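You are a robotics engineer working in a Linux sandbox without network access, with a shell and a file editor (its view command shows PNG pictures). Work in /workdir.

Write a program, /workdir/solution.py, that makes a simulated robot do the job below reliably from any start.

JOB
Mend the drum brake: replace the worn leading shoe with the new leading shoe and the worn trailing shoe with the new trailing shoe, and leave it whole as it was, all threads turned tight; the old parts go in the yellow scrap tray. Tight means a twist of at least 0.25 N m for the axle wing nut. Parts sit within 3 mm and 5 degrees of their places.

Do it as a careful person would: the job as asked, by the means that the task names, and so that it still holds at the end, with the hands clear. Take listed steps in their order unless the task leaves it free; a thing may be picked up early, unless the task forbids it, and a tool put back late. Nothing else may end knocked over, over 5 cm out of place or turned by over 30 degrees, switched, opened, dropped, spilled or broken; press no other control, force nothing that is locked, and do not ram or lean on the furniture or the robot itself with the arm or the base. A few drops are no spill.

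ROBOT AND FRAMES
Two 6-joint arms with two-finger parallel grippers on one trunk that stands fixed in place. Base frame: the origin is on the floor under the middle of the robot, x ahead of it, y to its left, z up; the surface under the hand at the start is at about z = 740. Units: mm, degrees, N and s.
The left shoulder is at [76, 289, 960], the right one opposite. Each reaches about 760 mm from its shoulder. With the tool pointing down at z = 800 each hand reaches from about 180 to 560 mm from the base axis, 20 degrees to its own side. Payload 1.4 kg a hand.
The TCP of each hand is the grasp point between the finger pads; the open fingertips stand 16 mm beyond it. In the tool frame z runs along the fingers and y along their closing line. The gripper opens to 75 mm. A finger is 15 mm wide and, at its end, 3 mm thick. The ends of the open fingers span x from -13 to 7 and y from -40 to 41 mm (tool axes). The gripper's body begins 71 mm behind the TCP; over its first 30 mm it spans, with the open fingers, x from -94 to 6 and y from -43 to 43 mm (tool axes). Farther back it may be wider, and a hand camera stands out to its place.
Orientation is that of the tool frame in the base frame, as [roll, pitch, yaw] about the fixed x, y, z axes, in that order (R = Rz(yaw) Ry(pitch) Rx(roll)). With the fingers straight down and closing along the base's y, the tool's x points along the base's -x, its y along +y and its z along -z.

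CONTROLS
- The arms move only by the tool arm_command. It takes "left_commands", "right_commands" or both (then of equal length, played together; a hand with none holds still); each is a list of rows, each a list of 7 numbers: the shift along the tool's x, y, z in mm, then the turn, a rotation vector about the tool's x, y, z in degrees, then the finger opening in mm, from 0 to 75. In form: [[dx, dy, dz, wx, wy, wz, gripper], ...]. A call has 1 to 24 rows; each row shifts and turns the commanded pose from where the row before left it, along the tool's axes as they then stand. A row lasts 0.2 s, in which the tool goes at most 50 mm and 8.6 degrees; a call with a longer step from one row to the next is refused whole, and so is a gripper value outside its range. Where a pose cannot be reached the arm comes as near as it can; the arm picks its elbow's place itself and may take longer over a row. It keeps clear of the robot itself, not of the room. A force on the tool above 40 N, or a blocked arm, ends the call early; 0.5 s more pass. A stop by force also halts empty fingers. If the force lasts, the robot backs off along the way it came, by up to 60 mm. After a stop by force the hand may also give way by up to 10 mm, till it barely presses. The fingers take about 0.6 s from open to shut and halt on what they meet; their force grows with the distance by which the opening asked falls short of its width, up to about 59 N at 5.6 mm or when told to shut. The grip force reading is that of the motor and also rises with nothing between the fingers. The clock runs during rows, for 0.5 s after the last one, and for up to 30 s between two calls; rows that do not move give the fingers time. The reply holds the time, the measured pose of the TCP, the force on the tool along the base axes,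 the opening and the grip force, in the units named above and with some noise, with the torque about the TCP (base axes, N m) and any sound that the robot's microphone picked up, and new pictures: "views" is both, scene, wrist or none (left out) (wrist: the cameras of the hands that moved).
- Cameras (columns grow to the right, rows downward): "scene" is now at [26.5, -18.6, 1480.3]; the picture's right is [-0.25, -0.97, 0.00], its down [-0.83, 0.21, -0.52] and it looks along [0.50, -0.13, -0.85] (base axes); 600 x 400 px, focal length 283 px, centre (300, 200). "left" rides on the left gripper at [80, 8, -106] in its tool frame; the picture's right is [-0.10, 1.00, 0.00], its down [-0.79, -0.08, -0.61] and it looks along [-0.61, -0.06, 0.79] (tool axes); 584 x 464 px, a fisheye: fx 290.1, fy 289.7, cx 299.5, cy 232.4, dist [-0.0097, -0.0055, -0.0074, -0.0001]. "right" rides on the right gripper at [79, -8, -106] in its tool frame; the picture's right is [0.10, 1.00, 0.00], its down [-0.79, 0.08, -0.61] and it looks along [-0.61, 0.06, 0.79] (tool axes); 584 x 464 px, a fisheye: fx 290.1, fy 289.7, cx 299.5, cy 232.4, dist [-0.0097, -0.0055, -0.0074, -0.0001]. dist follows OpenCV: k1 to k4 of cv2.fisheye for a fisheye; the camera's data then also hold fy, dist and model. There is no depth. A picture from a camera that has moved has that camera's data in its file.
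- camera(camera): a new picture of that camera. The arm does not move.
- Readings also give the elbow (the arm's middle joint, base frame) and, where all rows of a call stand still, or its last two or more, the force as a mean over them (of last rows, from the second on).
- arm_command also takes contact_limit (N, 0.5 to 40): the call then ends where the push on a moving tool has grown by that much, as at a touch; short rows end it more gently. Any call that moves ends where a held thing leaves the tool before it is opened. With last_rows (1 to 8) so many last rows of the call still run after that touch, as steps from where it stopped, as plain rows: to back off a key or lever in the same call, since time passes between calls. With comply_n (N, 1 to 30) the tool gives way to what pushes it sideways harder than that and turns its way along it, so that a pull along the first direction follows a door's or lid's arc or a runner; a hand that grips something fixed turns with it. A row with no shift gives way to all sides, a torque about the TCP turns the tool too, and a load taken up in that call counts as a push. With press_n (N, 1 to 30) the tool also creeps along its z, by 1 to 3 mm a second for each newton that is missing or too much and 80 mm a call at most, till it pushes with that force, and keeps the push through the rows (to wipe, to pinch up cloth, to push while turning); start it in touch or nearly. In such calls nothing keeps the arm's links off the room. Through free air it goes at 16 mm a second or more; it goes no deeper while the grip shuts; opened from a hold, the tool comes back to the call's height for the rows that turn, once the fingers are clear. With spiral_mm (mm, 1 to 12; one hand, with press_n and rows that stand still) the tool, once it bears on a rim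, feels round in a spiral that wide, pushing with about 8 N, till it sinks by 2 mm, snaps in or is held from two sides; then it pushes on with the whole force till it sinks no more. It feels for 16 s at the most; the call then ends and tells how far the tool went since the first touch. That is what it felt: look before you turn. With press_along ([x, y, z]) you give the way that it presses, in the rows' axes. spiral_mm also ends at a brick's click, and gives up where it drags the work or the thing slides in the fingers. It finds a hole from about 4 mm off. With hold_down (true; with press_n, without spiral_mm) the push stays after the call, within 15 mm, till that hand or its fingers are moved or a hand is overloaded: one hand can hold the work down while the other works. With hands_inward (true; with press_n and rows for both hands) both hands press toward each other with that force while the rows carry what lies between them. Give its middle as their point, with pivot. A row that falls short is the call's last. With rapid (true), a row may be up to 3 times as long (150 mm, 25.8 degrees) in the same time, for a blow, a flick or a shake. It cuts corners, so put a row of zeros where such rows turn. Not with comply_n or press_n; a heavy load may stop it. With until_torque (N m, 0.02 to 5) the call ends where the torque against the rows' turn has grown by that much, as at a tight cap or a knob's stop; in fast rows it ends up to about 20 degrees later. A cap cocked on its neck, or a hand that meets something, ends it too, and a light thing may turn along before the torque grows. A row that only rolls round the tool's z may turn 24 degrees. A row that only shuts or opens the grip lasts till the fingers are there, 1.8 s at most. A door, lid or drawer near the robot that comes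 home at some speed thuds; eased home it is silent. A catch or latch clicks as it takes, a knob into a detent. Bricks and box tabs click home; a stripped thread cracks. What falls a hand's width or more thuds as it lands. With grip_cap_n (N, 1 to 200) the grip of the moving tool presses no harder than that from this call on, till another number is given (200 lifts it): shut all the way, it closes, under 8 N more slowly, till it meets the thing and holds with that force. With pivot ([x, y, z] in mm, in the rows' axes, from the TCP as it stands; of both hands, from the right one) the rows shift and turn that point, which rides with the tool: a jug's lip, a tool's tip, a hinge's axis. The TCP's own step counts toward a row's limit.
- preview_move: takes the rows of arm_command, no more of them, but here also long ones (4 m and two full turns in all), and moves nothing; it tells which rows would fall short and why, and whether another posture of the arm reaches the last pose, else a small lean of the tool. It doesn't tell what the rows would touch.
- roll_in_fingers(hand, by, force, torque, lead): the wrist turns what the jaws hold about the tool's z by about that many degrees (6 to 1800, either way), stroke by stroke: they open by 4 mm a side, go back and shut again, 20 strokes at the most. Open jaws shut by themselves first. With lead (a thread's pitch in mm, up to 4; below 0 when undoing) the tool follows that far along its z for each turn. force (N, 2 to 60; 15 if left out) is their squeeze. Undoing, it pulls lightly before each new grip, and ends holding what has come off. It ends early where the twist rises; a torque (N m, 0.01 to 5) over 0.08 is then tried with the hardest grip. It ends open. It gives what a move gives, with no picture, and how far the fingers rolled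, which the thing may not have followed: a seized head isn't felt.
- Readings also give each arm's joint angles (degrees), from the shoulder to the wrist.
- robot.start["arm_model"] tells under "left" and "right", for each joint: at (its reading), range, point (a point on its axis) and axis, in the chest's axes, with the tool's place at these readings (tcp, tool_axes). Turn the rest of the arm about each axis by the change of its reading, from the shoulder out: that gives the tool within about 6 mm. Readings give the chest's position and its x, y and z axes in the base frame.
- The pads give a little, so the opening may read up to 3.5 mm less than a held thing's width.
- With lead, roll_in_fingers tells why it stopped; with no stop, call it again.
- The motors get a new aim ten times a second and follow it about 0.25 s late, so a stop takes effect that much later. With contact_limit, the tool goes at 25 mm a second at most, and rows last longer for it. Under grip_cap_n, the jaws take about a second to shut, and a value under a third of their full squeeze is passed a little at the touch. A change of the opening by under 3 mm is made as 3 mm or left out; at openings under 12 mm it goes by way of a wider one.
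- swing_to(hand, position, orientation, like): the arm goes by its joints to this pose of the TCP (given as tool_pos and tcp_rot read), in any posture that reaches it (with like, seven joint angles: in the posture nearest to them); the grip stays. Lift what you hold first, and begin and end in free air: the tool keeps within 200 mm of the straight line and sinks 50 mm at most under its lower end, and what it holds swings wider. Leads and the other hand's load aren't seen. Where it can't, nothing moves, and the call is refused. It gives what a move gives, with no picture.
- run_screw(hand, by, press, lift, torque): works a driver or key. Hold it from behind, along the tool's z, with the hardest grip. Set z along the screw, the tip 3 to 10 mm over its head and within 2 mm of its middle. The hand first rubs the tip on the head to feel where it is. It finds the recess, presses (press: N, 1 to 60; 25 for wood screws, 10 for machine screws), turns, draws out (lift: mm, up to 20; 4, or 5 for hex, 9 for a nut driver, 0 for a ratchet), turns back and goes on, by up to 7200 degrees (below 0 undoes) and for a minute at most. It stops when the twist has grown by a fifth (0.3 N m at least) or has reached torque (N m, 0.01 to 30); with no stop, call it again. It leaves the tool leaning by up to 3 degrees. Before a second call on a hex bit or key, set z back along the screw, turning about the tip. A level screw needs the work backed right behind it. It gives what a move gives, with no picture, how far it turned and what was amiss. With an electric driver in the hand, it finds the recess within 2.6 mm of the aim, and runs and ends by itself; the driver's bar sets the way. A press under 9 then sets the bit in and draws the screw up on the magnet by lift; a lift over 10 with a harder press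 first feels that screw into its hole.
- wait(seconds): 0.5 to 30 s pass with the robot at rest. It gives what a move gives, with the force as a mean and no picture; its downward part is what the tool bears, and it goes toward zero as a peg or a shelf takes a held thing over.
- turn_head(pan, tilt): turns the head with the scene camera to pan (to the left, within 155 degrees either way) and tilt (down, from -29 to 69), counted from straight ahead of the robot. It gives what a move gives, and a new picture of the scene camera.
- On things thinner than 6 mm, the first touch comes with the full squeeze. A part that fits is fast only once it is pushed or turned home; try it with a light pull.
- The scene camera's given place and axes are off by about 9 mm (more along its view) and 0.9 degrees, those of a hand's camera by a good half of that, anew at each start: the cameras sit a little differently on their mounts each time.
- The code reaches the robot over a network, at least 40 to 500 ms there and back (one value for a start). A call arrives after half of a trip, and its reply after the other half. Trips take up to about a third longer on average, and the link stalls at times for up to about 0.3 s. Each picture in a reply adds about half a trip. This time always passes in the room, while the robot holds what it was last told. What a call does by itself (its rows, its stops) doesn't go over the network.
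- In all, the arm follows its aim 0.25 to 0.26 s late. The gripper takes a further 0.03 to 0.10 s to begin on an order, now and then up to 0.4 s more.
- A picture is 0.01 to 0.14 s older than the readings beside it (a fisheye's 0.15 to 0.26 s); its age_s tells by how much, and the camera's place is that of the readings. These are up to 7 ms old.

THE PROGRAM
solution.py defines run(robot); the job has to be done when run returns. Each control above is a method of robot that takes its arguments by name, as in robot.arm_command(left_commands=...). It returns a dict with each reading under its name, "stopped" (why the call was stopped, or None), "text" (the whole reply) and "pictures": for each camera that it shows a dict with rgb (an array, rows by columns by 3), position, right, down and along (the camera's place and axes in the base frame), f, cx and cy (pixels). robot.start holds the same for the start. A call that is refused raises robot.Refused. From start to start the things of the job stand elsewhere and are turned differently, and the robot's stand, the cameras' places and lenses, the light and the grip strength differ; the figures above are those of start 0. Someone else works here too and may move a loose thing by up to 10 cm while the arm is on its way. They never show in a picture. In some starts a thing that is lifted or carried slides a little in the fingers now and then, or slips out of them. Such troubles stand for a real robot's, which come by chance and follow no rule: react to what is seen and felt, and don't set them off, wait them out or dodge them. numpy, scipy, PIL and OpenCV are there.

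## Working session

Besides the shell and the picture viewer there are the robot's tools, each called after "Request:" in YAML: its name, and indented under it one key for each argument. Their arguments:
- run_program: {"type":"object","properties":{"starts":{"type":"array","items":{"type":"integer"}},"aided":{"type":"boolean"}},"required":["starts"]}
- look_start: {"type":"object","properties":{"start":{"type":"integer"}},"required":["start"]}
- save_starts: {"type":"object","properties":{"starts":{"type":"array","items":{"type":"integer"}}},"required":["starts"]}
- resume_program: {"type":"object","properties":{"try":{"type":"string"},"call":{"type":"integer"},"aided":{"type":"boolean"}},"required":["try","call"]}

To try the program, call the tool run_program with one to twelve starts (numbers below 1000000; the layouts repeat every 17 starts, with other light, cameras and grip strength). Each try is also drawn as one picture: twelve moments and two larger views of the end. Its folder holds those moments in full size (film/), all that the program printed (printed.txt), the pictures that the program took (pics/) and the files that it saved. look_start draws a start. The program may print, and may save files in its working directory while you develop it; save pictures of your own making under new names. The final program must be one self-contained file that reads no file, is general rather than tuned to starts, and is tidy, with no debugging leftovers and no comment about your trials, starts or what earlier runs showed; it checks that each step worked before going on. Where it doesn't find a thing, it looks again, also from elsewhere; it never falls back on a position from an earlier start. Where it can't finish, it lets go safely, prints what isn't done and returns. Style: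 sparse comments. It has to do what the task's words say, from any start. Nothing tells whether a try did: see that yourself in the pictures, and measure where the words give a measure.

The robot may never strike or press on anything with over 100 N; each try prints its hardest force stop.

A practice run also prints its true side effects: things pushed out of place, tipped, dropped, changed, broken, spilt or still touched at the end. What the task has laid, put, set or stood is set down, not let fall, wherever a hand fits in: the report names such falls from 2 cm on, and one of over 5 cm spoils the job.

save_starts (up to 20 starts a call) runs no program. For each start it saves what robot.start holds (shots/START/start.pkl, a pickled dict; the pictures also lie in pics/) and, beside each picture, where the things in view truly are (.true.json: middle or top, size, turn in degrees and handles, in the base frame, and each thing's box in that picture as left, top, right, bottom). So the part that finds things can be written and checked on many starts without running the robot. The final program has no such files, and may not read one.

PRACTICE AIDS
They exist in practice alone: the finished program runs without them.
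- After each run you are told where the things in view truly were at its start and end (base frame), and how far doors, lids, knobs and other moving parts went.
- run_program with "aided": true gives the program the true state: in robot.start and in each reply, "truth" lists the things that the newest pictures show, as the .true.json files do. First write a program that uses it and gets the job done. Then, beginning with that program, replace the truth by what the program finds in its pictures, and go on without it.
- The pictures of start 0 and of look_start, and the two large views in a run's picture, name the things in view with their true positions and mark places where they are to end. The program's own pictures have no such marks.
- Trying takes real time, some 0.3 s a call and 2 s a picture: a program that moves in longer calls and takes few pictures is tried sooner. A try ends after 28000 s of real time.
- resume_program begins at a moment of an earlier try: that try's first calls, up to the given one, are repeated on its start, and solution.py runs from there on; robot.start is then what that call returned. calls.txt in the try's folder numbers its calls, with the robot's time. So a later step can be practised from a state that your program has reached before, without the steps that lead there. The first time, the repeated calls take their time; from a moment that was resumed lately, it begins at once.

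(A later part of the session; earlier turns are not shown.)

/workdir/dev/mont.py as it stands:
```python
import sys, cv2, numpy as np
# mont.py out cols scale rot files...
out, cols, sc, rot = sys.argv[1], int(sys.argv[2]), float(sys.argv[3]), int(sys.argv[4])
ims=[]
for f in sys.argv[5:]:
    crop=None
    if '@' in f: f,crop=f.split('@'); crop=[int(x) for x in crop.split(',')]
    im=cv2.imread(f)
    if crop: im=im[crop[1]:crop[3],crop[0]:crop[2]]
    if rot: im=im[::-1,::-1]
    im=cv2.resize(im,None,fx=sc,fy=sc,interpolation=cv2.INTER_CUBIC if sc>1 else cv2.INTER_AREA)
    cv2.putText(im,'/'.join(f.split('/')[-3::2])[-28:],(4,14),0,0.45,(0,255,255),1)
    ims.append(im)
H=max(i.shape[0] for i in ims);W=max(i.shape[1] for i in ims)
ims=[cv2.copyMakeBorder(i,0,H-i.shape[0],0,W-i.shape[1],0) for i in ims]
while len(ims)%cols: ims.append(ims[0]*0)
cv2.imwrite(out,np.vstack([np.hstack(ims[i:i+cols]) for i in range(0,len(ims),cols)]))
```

```bash
cd /workdir; ls runs/007_start5; head -12 runs/007_start5/printed.txt; python3 dev/mont.py /tmp/m.png 3 1 0 runs/007_start5/ov00*.jpg
```

```text
calls.txt
film
film.png
ov001.jpg
ov002.jpg
ov003.jpg
ov004.jpg
ov005.jpg
ov006.jpg
pics
printed.txt
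solution.py
cal 0.9364406779661016 [  85.    8. -104.]
  see 1 left brake sup 0.88 n 369 inn [ 0.4 -2.4 -2.1 -0.5  0.2  1.3] at [492.   63.9 740. ] 5.2 call 4
  see 2 left brake sup 0.79 n 278 inn [-1.2  1.5  1.4  0.2  0.3  0.1] at [492.2  63.9 740. ] 5.0 call 7
slack [-8, 7, 20, 31, 39, 44, 45, 43, 37, 28, 17, 4, -15]
  see 3 left brake sup 0.74 n 276 inn [ 0.3 -0.7 -0.3 -0.1 -0.   0.2] at [492.2  63.9 740. ] 5.1 call 12
 left call 12 p [491.3  68.1 853.8] a [-26.6  49.2  98.2 169.5  17.2 -55.2] w 40.0 gf 0.0 F [-1.   0.5  0.1] M [-0.02, 0.0, 0.01]
gripped left call 15 p [491.2  68.6 852.5] a [-26.6  48.9  98.7 169.3  17.1 -54.8] w 25.6 gf 29.7 F [ 0.7 -0.7  1.1] M [0.0, -0.13, 0.0]
  see 4 left brake sup 0.76 n 288 inn [-0.5 -0.5  0.  -0.1 -0.  -0. ] at [492.2  63.9 740. ] 5.1 call 17
20 left call 18 p [490.   68.9 853.3] a [-27.   45.8 101.3 164.2  12.8 -35.1] w 25.2 gf 27.8 F [ 4.7 -0.7  3.3] M [-0.09, 0.11, -0.26]
40 left call 19 p [489.1  66.2 857.2] a [-28.   43.6 102.4 160.5   5.7 -13.4] w 17.8 gf 28.7 F [-1.2  0.6  2.4] M [-0.12, 0.06, -0.05]
60 left call 20 p [488.7  65.7 857.1] a [-28.8  43.2 102.8 159.7  -1.2   5.3] w 17.8 gf 28.4 F [0.7 0.7 4.2] M [0.09, 0.01, -0.03]
80 left call 21 p [488.2  64.5 857. ] a [-29.6  43.6 102.5 160.9  -8.1  24.6] w 18.0 gf 28.5 F [-6.5  4.4  4.1] M [-0.05, -0.1, -0.04]
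```

View /tmp/m.png

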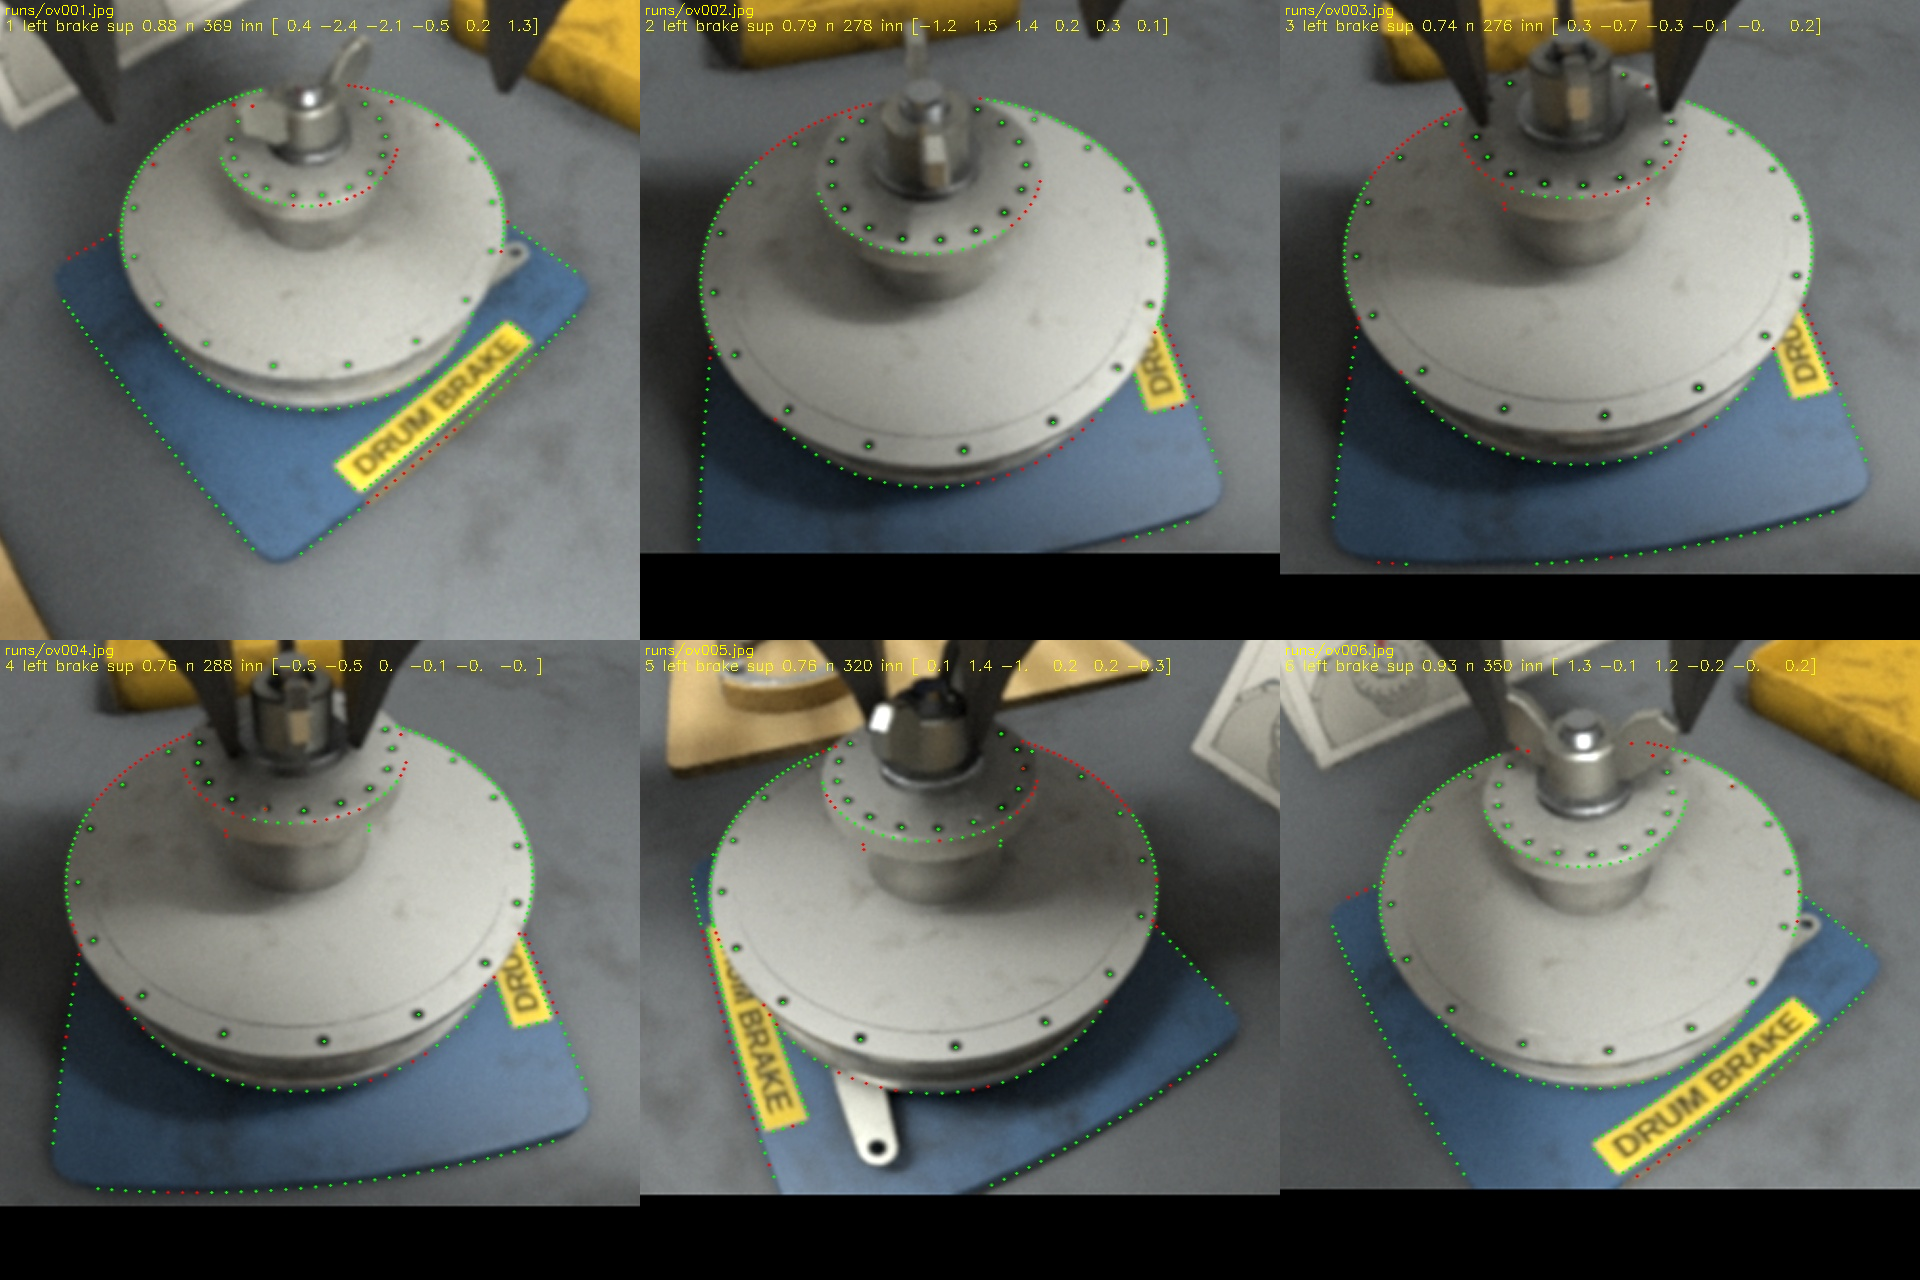

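```bash
cd /workdir; ls -la . src dev runs; wc -l src/*.py; cat dev/build.sh
```

```text
.:
total 64
drwxr-xr-x  8 agent agent  4096 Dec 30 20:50 .
drwxr-xr-x 22 root  root   4096 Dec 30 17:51 ..
drwxr-xr-x  2 agent agent  4096 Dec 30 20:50 dev
drwxr-xr-x  2 agent agent  4096 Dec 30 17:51 pics
drwxr-xr-x  8 agent agent  4096 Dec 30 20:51 runs
drwxr-xr-x 19 agent agent  4096 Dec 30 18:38 shots
-rw-r--r--  1 agent agent 28915 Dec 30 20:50 solution.py
drwxr-xr-x  2 agent agent  4096 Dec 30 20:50 src
drwxr-xr-x  3 agent agent  4096 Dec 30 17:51 start0

dev:
total 64
drwxr-xr-x 2 agent agent 4096 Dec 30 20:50 .
drwxr-xr-x 8 agent agent 4096 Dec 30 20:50 ..
-rwxr-xr-x 1 agent agent  220 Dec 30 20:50 build.sh
-rw-r--r-- 1 agent agent 3079 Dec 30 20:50 debug.py
-rw-r--r-- 1 agent agent 9734 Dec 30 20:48 fit0.py
-rw-r--r-- 1 agent agent 1981 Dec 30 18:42 geo.py
-rw-r--r-- 1 agent agent 1589 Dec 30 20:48 kin.py
-rw-r--r-- 1 agent agent 1812 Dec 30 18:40 lib0.py
-rw-r--r-- 1 agent agent 2067 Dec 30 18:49 m_drum.py
-rw-r--r-- 1 agent agent 1048 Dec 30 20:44 m_drum2.py
-rw-r--r-- 1 agent agent 1522 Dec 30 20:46 m_fing.py
-rw-r--r-- 1 agent agent 2922 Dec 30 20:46 m_fing2.py
-rw-r--r-- 1 agent agent  843 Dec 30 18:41 mont.py
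-rw-r--r-- 1 agent agent 1731 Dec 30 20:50 x1.py

runs:
total 32
drwxr-xr-x 8 agent agent 4096 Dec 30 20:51 .
drwxr-xr-x 8 agent agent 4096 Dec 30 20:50 ..
drwxr-xr-x 3 agent agent 4096 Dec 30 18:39 002_start1
drwxr-xr-x 4 agent agent 4096 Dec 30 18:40 003_start1
drwxr-xr-x 4 agent agent 4096 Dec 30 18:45 004_start5
drwxr-xr-x 4 agent agent 4096 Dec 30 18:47 005_start1
drwxr-xr-x 4 agent agent 4096 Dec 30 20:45 006_start1
drwxr-xr-x 4 agent agent 4096 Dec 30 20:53 007_start5

src:
total 40
drwxr-xr-x 2 agent agent 4096 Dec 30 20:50 .
drwxr-xr-x 8 agent agent 4096 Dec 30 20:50 ..
-rw-r--r-- 1 agent agent 3479 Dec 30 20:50 p0_geom.py
-rw-r--r-- 1 agent agent 4623 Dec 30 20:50 p1_shape.py
-rw-r--r-- 1 agent agent 1303 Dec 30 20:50 p2_models.py
-rw-r--r-- 1 agent agent 7561 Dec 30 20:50 p3_vision.py
-rw-r--r-- 1 agent agent 7139 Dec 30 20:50 p4_robot.py
  134 src/p0_geom.py
  106 src/p1_shape.py
   40 src/p2_models.py
  151 src/p3_vision.py
  170 src/p4_robot.py
  601 total
#!/bin/bash
# build.sh [experiment file]
cd /workdir; cat src/p[0-9]*.py > solution.py
if [ -n "$1" ]; then cat dev/debug.py "$1" >> solution.py; fi
python3 -c "import ast;ast.parse(open('/workdir/solution.py').read())"
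```

```bash
cd /workdir; cat src/p0_geom.py src/p1_shape.py
```

```text
"""Change the shoes of a drum brake with two soft arms, guided by models fitted in the hand cameras."""
import cv2
import numpy as np
from scipy.spatial import ConvexHull
from scipy.spatial.transform import Rotation

TABLE = 740.0
DOWN = np.diag([-1.0, 1.0, -1.0])


class Trouble(Exception):
    pass


# ---------------------------------------------------------------- geometry

def rot(x=0.0, y=0.0, z=0.0):
    return Rotation.from_rotvec([x, y, z], degrees=True).as_matrix()


def rotvec(R):
    return Rotation.from_matrix(R).as_rotvec(degrees=True)


def pose(p=(0, 0, 0), R=None):
    T = np.eye(4)
    T[:3, 3] = p
    if R is not None:
        T[:3, :3] = R
    return T


def inv(T):
    return pose(-T[:3, :3].T @ T[:3, 3], T[:3, :3].T)


def apply(T, P):
    return np.asarray(P, float) @ T[:3, :3].T + T[:3, 3]


def shifted(T, d):
    return pose(T[:3, 3] + d, T[:3, :3])


def raised(T, dz):
    return shifted(T, [0, 0, dz])


def nudged(T, x):
    """T moved by a shift and a rotation vector, both in its own axes."""
    return T @ pose(x[:3], rot(*x[3:]))


def between(A, B):
    D = inv(A) @ B
    return np.r_[D[:3, 3], rotvec(D[:3, :3])]


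def blend(A, B, t):
    return pose(A[:3, 3] + t * (B[:3, 3] - A[:3, 3]), A[:3, :3] @ rot(*t * rotvec(A[:3, :3].T @ B[:3, :3])))


def turned(T, R, point):
    return pose(point + R @ (T[:3, 3] - point), R @ T[:3, :3])


def norm(v):
    return np.linalg.norm(v, axis=-1)


def wrap(a, period=360):
    return (a + period / 2) % period - period / 2


def polar(r, a):
    a = np.radians(a)
    return np.stack([r * np.cos(a), r * np.sin(a)], -1)


def bearing(v):
    return np.degrees(np.arctan2(v[1], v[0]))


def yaw_of(T):
    return np.degrees(np.arctan2(T[1, 0] - T[0, 1], T[0, 0] + T[1, 1]))


def tilt_of(T):
    return np.degrees(np.arccos(np.clip(T[2, 2], -1, 1)))


def upright(T):
    return pose(T[:3, 3], rot(z=yaw_of(T)))


def tool(p, yaw, lean=0.0):
    """Fingers down, then leant away from the camera, which looks along the yaw."""
    return pose(p, rot(z=yaw) @ rot(y=-lean) @ DOWN)


# ---------------------------------------------------------------- arm kinematics

SHOULDER, UPPER, FORE, LINK = 20.0, 264.0, 252.3, 74.1
WRIST = np.array([44.0, 0.0, 166.3])


def arm_pose(base, a):
    """a: bearing, slopes of the upper arm, forearm and wrist link from the vertical, swing and roll."""
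    out, up = np.array([UPPER, FORE, LINK]) @ polar(1, a[1:4])[:, ::-1]
    R = rot(z=a[0]) @ rot(y=a[3]) @ rot(x=a[4]) @ rot(z=-a[5])
    return pose(base + [*polar(SHOULDER + out, a[0]), up] + R @ WRIST, R)


def arm_angles(base, T):
    w = T[:3, 3] - T[:3, :3] @ WRIST - base
    az = bearing(w)
    R = rot(z=-az) @ T[:3, :3]
    link = bearing([R[2, 2], R[0, 2]]) % 360
    swing = -np.degrees(np.arcsin(np.clip(R[1, 2], -1, 1)))
    roll = -bearing((rot(x=-swing) @ rot(y=-link) @ R)[:, 0])
    v = np.array([w[2], norm(w[:2]) - SHOULDER]) - polar(LINK, link)
    span = norm(v)
    bend = [np.degrees(np.arccos(np.clip((a * a + span * span - b * b) / (2 * a * span), -1, 1)))
            for a, b in ((UPPER, FORE), (FORE, UPPER))]
    return np.array([az, bearing(v) - bend[0], bearing(v) + bend[1], link, swing, roll]), span


def arm_slack(base, T):
    """How far a pose is from the arm's limits, in millimetres or degrees."""
    a, span = arm_angles(base, T)
    wrist = a[3] - a[2] - 13.8
    return min(UPPER + FORE - span, 88 - abs(wrist), 118 - abs(a[5]), 80 - abs(a[4]), span - 150)


# ---------------------------------------------------------------- shapes

SKIP, ANY, LIGHT, DARK, BLUE, WARM, DOT, WIRE = range(8)


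class Shape:
    """Edges to look for and convex solids that may hide them.

    Outlines run anticlockwise; the kind of an edge tells how its inside differs from its outside.
    """

    def __init__(self, *parts):
        self.edges, self.rounds, self.solids = [], [], []
        for part in parts:
            self.edges += part.edges
            self.rounds += part.rounds
            self.solids += part.solids

    def curve(self, P, front, back=None, step=2.5):
        P = np.asarray(P, float)
        s = np.r_[0, np.cumsum(norm(np.diff(P, axis=0)))]
        n = max(2, int(s[-1] / step))
        at = (np.arange(n) + 0.5) * s[-1] / n
        i = np.searchsorted(s, at) - 1
        T = (P[i + 1] - P[i]) / (s[i + 1] - s[i])[:, None]
        kinds = np.tile([front, front if back is None else back], (n, 1))
        self.edges.append(np.c_[P[i] + T * (at - s[i])[:, None], T, kinds])

    def line(self, a, b, front, back=None, cut=1.0, step=2.5):
        a, b = np.asarray(a, float), np.asarray(b, float)
        d = (b - a) / norm(b - a) * cut
        self.curve([a + d, b - d], front, back, step)

    def arc(self, c, r, z, front, back=None, span=(0, 360), step=2.5):
        self.curve(np.c_[c + polar(r, np.linspace(*span, 121)), np.full(121, z)], front, back, step)

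    def outline(self, corners, z, front, back=None, cut=1.0, step=2.5):
        for a, b in zip(corners, np.roll(corners, -1, 0)):
            self.line([*a, z], [*b, z], front, back, cut, step)

    def dots(self, P):
        for t in ([1, 0, 0], [0, 1, 0]):
            self.edges.append(np.c_[P, np.tile([*t, DOT, DOT], (len(P), 1))])

    def cylinder(self, c, r, z0, z1, side=SKIP):
        self.solids.append((np.array([[0, 0, 1, z1], [0, 0, -1, -z0]], float), np.r_[c, r]))
        if side:
            self.rounds.append((np.array(c, float), r, np.arange(z0 + 2, z1 - 1, 2.0), side))

    def block(self, P):
        planes = np.unique(np.round(ConvexHull(P).equations, 4), axis=0)
        self.solids.append((planes * [1, 1, 1, -1], None))

    def prism(self, corners, z0, z1):
        self.block([[*c, z] for c in corners for z in (z0, z1)])

    def seen_from(self, eye):
        E = np.vstack(self.edges)
        facing = (np.cross(E[:, 3:6], [0, 0, 1]) * (eye - E[:, :3])).sum(1) > 0
        out = [np.c_[E[:, :6], np.where(facing, E[:, 6], E[:, 7])]]
        for c, r, zs, kind in self.rounds:
            half = np.degrees(np.arccos(min(1, r / norm(eye[:2] - c))))
            for s in (1, -1):
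                xy = c + polar(r, bearing(eye[:2] - c) + s * half)
                out.append(np.array([[*xy, z, 0, 0, s, kind] for z in zs]))
        E = np.vstack(out)
        E = E[(E[:, 6] != SKIP) & ~self.hides(E[:, :3], eye, -0.4)]
        return E[:, :3], E[:, 3:6], E[:, 6].astype(int)

    def hides(self, P, eye, grow):
        d = eye - P
        hidden = np.zeros(len(P), bool)
        for planes, circle in self.solids:
            rate = d @ planes[:, :3].T + 1e-9
            t = (planes[:, 3] + grow - P @ planes[:, :3].T) / rate
            lo, hi = np.where(rate < 0, t, 0).max(1), np.where(rate > 0, t, 1).min(1)
            if circle is not None:
                o = P[:, :2] - circle[:2]
                a, b = (d[:, :2] ** 2).sum(1) + 1e-9, (o * d[:, :2]).sum(1)
                root = np.sqrt(np.maximum(b * b - a * ((o * o).sum(1) - (circle[2] + grow) ** 2), 0))
                lo, hi = np.maximum(lo, (-b - root) / a), np.minimum(hi, (-b + root) / a)
            hidden |= hi > np.maximum(lo, 0)
        return hidden


def rectangle(x0, x1, y0, y1):
    return np.array([[x0, y0], [x1, y0], [x1, y1], [x0, y1]], float)


def finger_shape(width):
    shape = Shape()
    for s in (1, -1):
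        def at(x, y, z):
            return [x, s * (width / 2 + y), z]
        chain = [at(-47.4, 0, -44.4), at(-7.5, 0, 15.4), at(6.1, 0, 16), at(6.1, 2.65, 16),
                 at(6, 7.5, -10.8), at(6.5, 21.1, -44.4)]
        for a, b in zip(chain, chain[1:]):
            length = norm(np.subtract(a, b))
            shape.line(*((b, a) if s > 0 else (a, b)), DARK, cut=max(0.8, 0.12 * length), step=min(2, length / 9))
        shape.block(chain[1:5] + [at(-7.5, 2.65, 15.4), at(6, 0, -10.8), at(-25, 0, -10.8), at(-25, 6, -10.8)])
        shape.block([at(6, 0, -10.8), at(6, 7.5, -10.8), at(-25, 0, -10.8), at(-25, 6, -10.8)]
                    + [at(x, y, -71) for x in (7, -66) for y in (0, 33)])
    shape.prism(rectangle(-94, 7, -60, 60), -130, -62)
    return shape
```

```bash
cd /workdir; cat src/p2_models.py src/p3_vision.py
```

```text
def base_shape():
    shape = Shape()
    shape.outline(rectangle(-75, 75, -80, 80), 12.2, SKIP, BLUE, cut=9, step=4)
    shape.outline(rectangle(-75, 75, -80, 80), 3, BLUE, SKIP, cut=9, step=4)
    shape.outline(rectangle(-72.9, -59, -42.7, 42.7), 12.4, WARM)
    shape.prism(rectangle(-75, 75, -80, 80), 3, 12.2)
    shape.arc((0, 0), 60.1, 30.8, WARM, SKIP, step=4)
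    shape.cylinder((0, 0), 60, 31, 35)
    return shape


def drum_shape():
    shape = Shape()
    shape.arc((0, 0), 64, 24.2, SKIP, LIGHT)
    shape.arc((0, 0), 27, 56.4, LIGHT, SKIP)
    shape.cylinder((0, 0), 57, 0, 23)
    shape.cylinder((0, 0), 64, 21, 23.8)
    shape.cylinder((0, 0), 19, 28, 50, ANY)
    shape.cylinder((0, 0), 27, 50.5, 56.4)
    return shape


def drum_holes():
    shape = Shape()
    for r, z in ((60.7, 23.8), (23.4, 56.5)):
        shape.dots(np.c_[polar(r, np.arange(10, 360, 20)), np.full(18, z)])
    return shape


def nut_shape():
    shape = Shape()
    shape.cylinder((0, 0), 9.5, 0, 14, ANY)
    wing = np.array([[9.5, 2], [17, 6], [23.5, 14], [24, 21], [19, 24], [14, 21], [9.5, 14]])
    for s in (1, -1):
        shape.block([[x, s * r, z] for r, z in wing for x in (-2, 2)])
        for x in (-2, 2):
            shape.curve([[x, s * r, z] for r, z in wing], ANY, step=2)
    return shape


# ---------------------------------------------------------------- pictures

class Picture:
    def __init__(self, data):
        self.rgb = data['rgb']
        u, _, vt = np.linalg.svd(np.array([data['right'], data['down'], data['along']], float).T)
        self.place = pose(data['position'], u @ vt)
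        self.f = np.array([data['f'], data.get('fy', data['f'])])
        self.centre = np.array([data['cx'], data['cy']])
        self.dist = np.r_[np.asarray(data['dist'])[::-1], 1] if 'dist' in data else None
        soft = cv2.GaussianBlur(self.rgb.astype(np.float32), (0, 0), 0.7)
        log = 100 * np.log(soft + 25)
        colour = cv2.GaussianBlur(log[..., :1] - log[..., :0:-1], (0, 0), 0.6) * [0.8, 1.2]
        grey = soft.mean(2)
        self.channels = np.dstack([100 * np.sqrt(grey / np.percentile(grey, 75) + 0.1) * 1.6, colour]).astype(np.float32)
        light = self.channels[..., 0]
        self.spots = cv2.GaussianBlur(light, (0, 0), 2.6) - cv2.GaussianBlur(light, (0, 0), 0.9)

    def project(self, Q):
        r = norm(Q[..., :2]) + 1e-9
        angle = np.arctan2(r, Q[..., 2])
        out = np.tan(np.minimum(angle, 1.5)) if self.dist is None else angle * np.polyval(self.dist, angle ** 2)
        return Q[..., :2] * (out / r)[..., None] * self.f + self.centre

    def ray(self, uv):
        m = (uv - self.centre) / self.f
        r = norm(m) + 1e-9
        angle = np.arctan(r)
        for _ in range(0 if self.dist is None else 10):
            angle = r / np.polyval(self.dist, angle ** 2)
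        return np.concatenate([m * (np.sin(angle) / r)[..., None], np.cos(angle)[..., None]], -1)

    def shows(self, uv, margin=4):
        inside = ((uv > margin) & (uv < np.array(self.rgb.shape[1::-1]) - 1 - margin)).all(-1)
        return inside if self.dist is None else inside & (norm(uv - self.centre) < 295)

    def edges(self, shape, M, others=()):
        """The shape's edge points in view, with their pixels and inward normals; M is its pose in the camera."""
        P, T, kind = shape.seen_from(inv(M)[:3, 3])
        Q = apply(M, P)
        uv = self.project(Q)
        ok = self.shows(uv)
        for other, N in others:
            ok &= ~other.hides(apply(inv(N), Q), inv(N)[:3, 3], 1.0)
        t = self.project(apply(M, P + 0.1 * T)) - uv
        n = t[:, ::-1] * [1, -1] / (norm(t)[:, None] + 1e-12)
        return P[ok], kind[ok], uv[ok], n[ok]

    def sample(self, image, uv):
        uv = uv.astype(np.float32)
        return cv2.remap(image, uv[..., 0], uv[..., 1], cv2.INTER_LINEAR, borderMode=cv2.BORDER_REPLICATE)

    def match(self, kind, uv, n, reach):
        """For each point the distance along its normal to the best edge of its kind, and that edge's strength."""
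        t = np.arange(-reach - 3, reach + 3.1, 0.5)
        line = uv[:, None] + n[:, None] * t[:, None]
        across = n[:, None, ::-1] * [1, -1]
        profile = sum(self.sample(self.channels, line + k * across) for k in (-1, 0, 1)) / 3
        g = contrast(profile[:, 6:-4] - profile[:, 4:-6], kind[:, None])
        red = profile[..., 2]
        g = np.where(kind[:, None] == WIRE, red[:, 5:-5] - (red[:, :-10] + red[:, 10:]) / 2, g)
        t = t[6:-6]
        peak = (g[:, 1:-1] >= g[:, :-2]) & (g[:, 1:-1] > g[:, 2:]) & (g[:, 1:-1] > 0)
        k = (peak * np.sqrt(abs(g[:, 1:-1])) * np.exp(-(t / reach) ** 2)).argmax(1)
        i = np.arange(len(k))
        offset = t[k] + 0.5 * vertex(g[i, k], g[i, k + 1], g[i, k + 2])
        strength = g[i, k + 1] * peak[i, k]
        dot = np.flatnonzero(kind == DOT)
        if len(dot):
            t = np.arange(-np.ceil(reach) - 1, reach + 1.1)
            grid = np.stack(np.meshgrid(t, t), -1).reshape(-1, 2)
            g = self.sample(self.spots, np.round(uv[dot])[:, None] + grid)
            k = np.where(abs(grid).max(1) < t[-1], g, -99).argmax(1)
            i = np.arange(len(k))
            fine = np.stack([vertex(g[i, k - s], g[i, k], g[i, k + s]) for s in (1, len(t))], 1)
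            offset[dot] = ((np.round(uv[dot]) + grid[k] + fine - uv[dot]) * n[dot]).sum(1)
            strength[dot] = g[i, k] * (abs(fine).max(1) <= 0.5)
        return offset, strength


def vertex(a, b, c):
    return np.clip(0.5 * (a - c) / np.minimum(a - 2 * b + c, -1e-6), -1, 1)


def contrast(step, kind):
    light, warm = step[..., 0], step[..., 1]
    return np.select([kind == ANY, kind == LIGHT, kind == DARK, kind == BLUE, kind == WARM],
                     [np.hypot(light, warm), light, -light, -warm, warm], 0)


class Fit:
    """A shape's pose in the camera, refined from a start and weighed against a prior."""

    def __init__(self, pics, shape, start, prior, spread, others=(), reaches=(6, 4, 3, 2, 2)):
        M, weight = start, np.linalg.inv(spread)
        self.pose, self.info, self.support, self.count = M, np.zeros((6, 6)), 0.0, 0
        for reach in reaches:
            P, kind, uv, n = pics[0].edges(shape, M, others)
            if len(P) < 12:
                self.support = 0.0
                return
            offset, strength = np.hstack([pic.match(kind, uv, n, reach) for pic in pics])
            P, uv, n = (np.tile(a, (len(pics), 1)) for a in (P, uv, n))
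            trust = np.clip((strength - 1) / 5, 0, 1)

            def miss(N):
                return ((pics[0].project(apply(N, P)) - uv) * n).sum(1) - offset

            for _ in range(3):
                r = miss(M)
                J = np.array([miss(nudged(M, 0.01 * e)) - r for e in np.eye(6)]).T / 0.01
                w = trust / (1 + (r / (0.3 * reach)) ** 2) ** 2
                self.info = J.T @ (J * w[:, None])
                M = nudged(M, -np.linalg.solve(self.info + weight, J.T @ (w * r) + weight @ between(prior, M)))
        self.pose, self.count = M, len(P)
        self.support = float(np.mean((strength > 1.8) & (abs(miss(M)) < 0.9)))


def scan(pic, shape, starts, radius, others=(), keep=3):
    """The best of the given poses, each slid across the picture by up to radius pixels."""
    slopes = [cv2.GaussianBlur(cv2.Sobel(pic.channels, cv2.CV_32F, *o) / 8, (0, 0), 1) for o in ((1, 0), (0, 1))]
    maps, found = {}, []

    def evidence(kind, k):
        if (kind, k) not in maps:
            c, s = polar(1, k * 22.5)
            g = contrast(c * slopes[0] + s * slopes[1], kind) - abs(contrast(c * slopes[1] - s * slopes[0], kind))
            if kind == DOT:
                g = pic.spots
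            elif kind == WIRE:
                g = (pic.channels[..., 2] - cv2.GaussianBlur(pic.channels[..., 2], (0, 0), 4)) / 2
            g = cv2.dilate(np.clip(g, 0, 4).astype(np.float32), np.ones((3, 3)))
            maps[kind, k] = np.pad(cv2.GaussianBlur(g, (0, 0), 1), radius)
        return maps[kind, k]

    for M in starts:
        P, kind, uv, n = pic.edges(shape, M, others)
        if len(P) < 12:
            continue
        score = np.zeros((radius + 1, radius + 1), np.float32)
        picked = np.unique(np.linspace(0, len(P) - 1, 250).astype(int))
        sector = np.round(np.arctan2(n[:, 1], n[:, 0]) * 8 / np.pi).astype(int) % 16 * (kind < DOT)
        for i in picked:
            x, y = np.round(uv[i]).astype(int)
            score += evidence(kind[i], sector[i])[y:y + 2 * radius + 1:2, x:x + 2 * radius + 1:2]
        y, x = np.unravel_index(score.argmax(), score.shape)
        a, b = pic.ray(uv.mean(0)), pic.ray(uv.mean(0) + [2 * x - radius, 2 * y - radius])
        found.append((score[y, x] / max(len(picked), 40), pose(R=rot(*np.degrees(np.cross(a, b)))) @ M))
    return [M for _, M in sorted(found, key=lambda f: -f[0])[:keep]]
```

```bash
cd /workdir; cat src/p4_robot.py dev/debug.py dev/x1.py
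```

```text
# ---------------------------------------------------------------- what is known of arms and things

class Belief:
    """Kalman filter over the arms' errors and the places of the things on the table."""

    def __init__(self):
        self.x, self.P = np.zeros(0), np.zeros((0, 0))

    def add(self, sigma):
        index = len(self.x) + np.arange(len(sigma))
        self.x = np.r_[self.x, np.zeros(len(sigma))]
        self.P = np.pad(self.P, (0, len(sigma)))
        self.loosen(index, sigma)
        return index

    def loosen(self, index, sigma):
        self.P[index, index] += np.square(sigma)

    def slope(self, predict, index):
        M, J = predict(), np.zeros((6, len(self.x)))
        for i in index:
            self.x[i] += 0.01
            J[:, i] = between(M, predict()) / 0.01
            self.x[i] -= 0.01
        return J

    def update(self, predict, J, fit):
        S = J @ self.P @ J.T
        gain = self.P @ J.T @ np.linalg.inv(S)
        for _ in range(4):
            self.x += gain @ between(predict(), fit.pose)
        self.P -= gain @ (S - np.linalg.inv(np.linalg.inv(S) + fit.info)) @ gain.T


class Thing:
    def __init__(self, belief, name, shape):
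        self.belief, self.name, self.shape = belief, name, shape
        self.index = belief.add(np.zeros(6))
        self.origin = None

    def put(self, T, sigma):
        self.origin = T
        self.belief.x[self.index] = 0
        self.belief.P[self.index] = self.belief.P[:, self.index] = 0
        self.belief.loosen(self.index, sigma)

    @property
    def pose(self):
        return nudged(self.origin, self.belief.x[self.index])


class Hand:
    def __init__(self, robot, side, belief):
        self.robot, self.side, self.belief = robot, side, belief
        self.sign = 1 if side == 'left' else -1
        self.base = np.array([60, 300 * self.sign, 0]) + robot.start['chest position']
        self.index = belief.add([0.8, 1.5, 1.5, 2.5, 2, 2.5, 3, 3, 3, 0.5, 0.5, 0.5])
        self.reading = None
        self.note(robot.start)
        self.grip = self.width
        self.pictures = [Picture(robot.start['pictures'][side])]
        self.mount = inv(self.reading) @ self.pictures[0].place

    def note(self, reply):
        R = Rotation.from_euler('xyz', reply[self.side + '_tcp_rot'], degrees=True).as_matrix()
        T = pose(reply[self.side + '_tool_pos'], R)
        if self.reading is not None:
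            way = between(self.reading, T)
            far = norm(way[:3]) + 2 * norm(way[3:])
            self.belief.loosen(self.index[6:], np.sqrt(0.1 + far / 100) * np.array([1, 1, 1, 0.2, 0.2, 0.2]))
        self.reading, self.reply = T, reply
        self.angles = arm_angles(self.base, T)[0]
        self.width = reply[self.side + '_gripper_width']
        self.force = np.array(reply.get(self.side + '_mean force', reply[self.side + '_force']), float)
        return reply

    def true_pose(self, angles):
        e = self.belief.x[self.index]
        return shifted(arm_pose(self.base, angles + e[:6]), e[6:9]) @ pose(R=rot(*e[9:]))

    @property
    def pose(self):
        return self.true_pose(self.angles) @ inv(arm_pose(self.base, self.angles)) @ self.reading

    def reading_for(self, T):
        guess = T
        for _ in range(4):
            angles = arm_angles(self.base, guess)[0]
            guess = T @ inv(self.true_pose(angles)) @ arm_pose(self.base, angles)
        return guess

    def slack(self, T):
        return arm_slack(self.base, self.reading_for(T))

    def send(self, rows, **options):
        rows = [[float(v) for v in row] for row in rows]
        return self.note(self.robot.arm_command(**{self.side + '_commands': rows}, **options))

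    def follow(self, path, step=30.0, turn=7.5, settle=0, **options):
        """Go through true poses in straight legs; returns why it was stopped, if it was."""
        rows, at, start = [], self.reading, self.pose
        for goal in path:
            way = between(start, goal)
            n = int(max(1, np.ceil(norm(way[:3]) / step), np.ceil(norm(way[3:]) / turn)))
            for i in range(1, n + 1):
                T = self.reading_for(blend(start, goal, i / n))
                rows.append([*between(at, T), self.grip])
                at = T
            start = goal
        rows += [[0] * 6 + [self.grip]] * settle
        for i in range(0, len(rows), 24):
            if self.send(rows[i:i + 24], **options)['stopped']:
                break
        return self.reply['stopped']

    def go(self, *path, within=None, **options):
        stopped = self.follow(path, **options)
        for _ in range(4):
            miss = between(self.pose, path[-1])
            if stopped or within is None or max(norm(miss[:3]), norm(miss[3:]) * 0.7) < within:
                break
            stopped = self.follow([blend(self.pose, path[-1], 0.8)], **options)
        return stopped

    def set_grip(self, opening, force=None):
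        self.grip = opening
        self.send([[0] * 6 + [opening]], **({} if force is None else {'grip_cap_n': force}))
        return self.width

    def snap(self):
        self.note(self.robot.wait(seconds=0.5))
        return Picture(self.robot.camera(camera=self.side)['pictures'][self.side])

    def calibrate(self, pics):
        """Find how the camera sits on its mount from the outline of the open fingers."""
        shape, prior = finger_shape(self.width), inv(self.mount)
        shape.solids = []
        P, _, _, n = pics[0].edges(shape, prior)
        axis = np.arange(-13, 13.1, 1.3)
        shifts = np.stack(np.meshgrid(axis, axis, axis), -1).reshape(-1, 1, 3)
        uv = pics[0].project(apply(prior, P + shifts))
        score = 0
        for pic in pics:
            light = cv2.GaussianBlur(pic.channels[..., 0], (0, 0), 1.2)
            score = score + np.clip(pic.sample(light, uv - n) - pic.sample(light, uv + n), -2, 8).sum(1)
        fit = Fit(pics, shape, prior @ pose(shifts[score.argmax(), 0]), prior, np.diag([16, 16, 16, 0.05, 0.05, 0.05]),
                  reaches=(3, 3, 2, 2))
        self.mount = inv(fit.pose)
        return fit.support

    def locate(self, thing, pic, others=(), radius=0, turns=(0,), need=0.4):
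        """Fit a resting thing in a picture of this hand, and learn from it."""
        def predict():
            return inv(self.pose @ self.mount) @ thing.pose

        prior, J = predict(), self.belief.slope(predict, np.r_[self.index, thing.index])
        eye = inv(self.pose @ self.mount)
        others = [(finger_shape(self.width), inv(self.mount))] + [(shape, eye @ T) for shape, T in others]
        starts = [prior]
        if radius:
            depths = (0.94, 0.97, 1, 1.03, 1.06) if radius > 20 else (1,)
            tries = [pose(prior[:3, 3] * d, prior[:3, :3] @ rot(z=a)) for a in turns for d in depths]
            starts += scan(pic, thing.shape, tries, radius, others)
        spread = J @ self.belief.P @ J.T
        fit = max((Fit([pic], thing.shape, M, prior, spread, others) for M in starts), key=lambda f: f.support)
        if fit.support > need:
            self.belief.update(predict, J, fit)
        return fit.support > need




# ================================================================ development hooks
import pickle, time
np.set_printoptions(precision=1, suppress=True, linewidth=200)
_n = [0]
_last = {}


def overlay(pic, shape, M, others=(), tag='', size=240, sc=3):
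    P, kind, uv, n = pic.edges(shape, M, others)
    if not len(P):
        return
    lo, hi = uv.min(0), uv.max(0)
    size = max(120, (hi - lo).max() + 50)
    sc = 640 / size
    o = (lo + hi) / 2 - size / 2
    im = cv2.warpAffine(pic.rgb, np.array([[sc, 0, -o[0] * sc], [0, sc, -o[1] * sc]]), (640, 640), flags=cv2.INTER_CUBIC)
    im = np.clip(im * (200 / max(np.percentile(im, 97), 60)), 0, 255).astype(np.uint8)
    off, st = pic.match(kind, uv, n, 2)
    for p, g in zip(uv, (st > 1.8) & (abs(off) < 0.9)):
        cv2.circle(im, tuple(np.round((p - o) * sc * 16).astype(int)), 15, (0, 255, 0) if g else (255, 0, 0), -1, cv2.LINE_AA, 4)
    im = np.ascontiguousarray(im[::-1, ::-1, ::-1])
    cv2.putText(im, tag, (4, 30), 0, 0.5, (0, 255, 255), 1)
    return im


_locate = Hand.locate
_update = Belief.update


def _upd(self, predict, J, fit):
    _last['fit'], _last['inn'] = fit, between(predict(), fit.pose)
    _update(self, predict, J, fit)


def _loc(self, thing, pic, others=(), **kw):
    _last.clear()
    ok = _locate(self, thing, pic, others, **kw)
    _n[0] += 1
    eye = inv(self.pose @ self.mount)
    oth = [(finger_shape(self.width), inv(self.mount))] + [(s, eye @ T) for s, T in others]
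    tag = '%d %s %s ' % (_n[0], self.side, thing.name) + ('sup %.2f n %d inn %s' % (_last['fit'].support, _last['fit'].count, _last['inn']) if _last else 'FAILED')
    print('  see', tag, 'at', thing.pose[:3, 3], round(yaw_of(thing.pose), 1), 'call', CALLS[0])
    im = overlay(pic, thing.shape, eye @ thing.pose, oth, tag)
    if im is not None:
        cv2.imwrite('ov%03d.jpg' % _n[0], im)
    return ok


Belief.update, Hand.locate = _upd, _loc
CALLS = [0]


class Spy:
    def __init__(self, robot):
        self._r = robot
        self.truth = {t['name']: t for t in robot.start.get('truth', [])}

    def __getattr__(self, name):
        f = getattr(self._r, name)
        if name in ('start', 'Refused'):
            return f

        def call(**kw):
            rep = f(**kw)
            CALLS[0] += 1
            self.truth.update({t['name']: t for t in rep.get('truth', [])})
            extra = {k: v for k, v in rep.items() if v is not None and not k.startswith(('left_', 'right_', 'chest', 'head')) and k not in ('text', 't', 'truth', 'pictures', 'taken') and 'joints allow' not in k}
            if extra:
                print('  call', CALLS[0], name, extra)
            return rep
        return call


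def show(h, tag=''):
    print(tag, h.side, 'call', CALLS[0], 'p', h.pose[:3, 3], 'a', h.angles, 'w', h.width, 'gf', h.reply[h.side + '_grip_force'], 'F', h.force, 'M', h.reply[h.side + '_moment'])


def dump(name, *hands, **things):
    b = hands[0].belief
    pickle.dump(dict(x=b.x, P=b.P, mounts=[h.mount for h in hands], grips=[h.grip for h in hands], **things), open(name, 'wb'))


def run(robot):
    robot = Spy(robot)
    B = Belief()
    L, R = Hand(robot, 'left', B), Hand(robot, 'right', B)
    t = robot.truth['brake back plate']
    dr = Shape(drum_shape(), drum_holes())
    up = Shape()
    up.edges = [e + [0, 0, 37, 0, 0, 0, 0, 0] for e in dr.edges]
    up.cylinder((0, 0), 57, 37, 60); up.cylinder((0, 0), 64, 58, 60.8); up.cylinder((0, 0), 19, 65, 87, ANY); up.cylinder((0, 0), 27, 87.5, 93.4); up.cylinder((0, 0), 12, 93, 120)
    brake = Thing(B, 'brake', Shape(base_shape(), up))
    brake.put(pose([*t['centre'][:2], TABLE], rot(z=t['yaw'] + 90)), [2, 2, .5, .2, .2, 1])
    R.go(tool([330, -330, 1000], 0))
    c = brake.pose[:3, 3]; az = bearing(c - L.base)
    L.go(tool([*(c[:2] - polar(50, az)), 910], az, 15))
    p = L.snap()
    print('cal', L.calibrate(L.pictures + [p]), L.mount[:3, 3])
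    L.locate(brake, p, radius=44, turns=(-5, 0, 5))
    y0 = yaw_of(brake.pose) - 90
    lean = 20
    def G(yaw, z):
        T = tool([*brake.pose[:2, 3], TABLE + z], yaw, lean)
        return T @ pose([1, 0, -10])
    L.go(G(y0, 135)); L.locate(brake, L.snap(), radius=10)
    L.set_grip(40)
    print('slack', [round(L.slack(G(y0 + a, 104))) for a in range(-60, 181, 20)])
    L.go(G(y0, 104), within=1, step=10); L.locate(brake, L.snap()); show(L)
    L.go(G(y0, 104), within=.7, step=10)
    L.set_grip(0, 30); show(L, 'gripped'); L.locate(brake, L.snap())
    for a in range(20, 161, 20):
        L.go(G(y0 + a, 104)); show(L, a)
    L.locate(brake, L.snap()); print(robot.truth['axle wing nut'], robot.truth['brake back plate'], robot.truth['brake drum'])
    L.set_grip(40)
    L.go(G(y0 + 160, 135)); L.go(G(y0 + 60, 135)); L.locate(brake, L.snap()); print(robot.truth['axle wing nut'])
```

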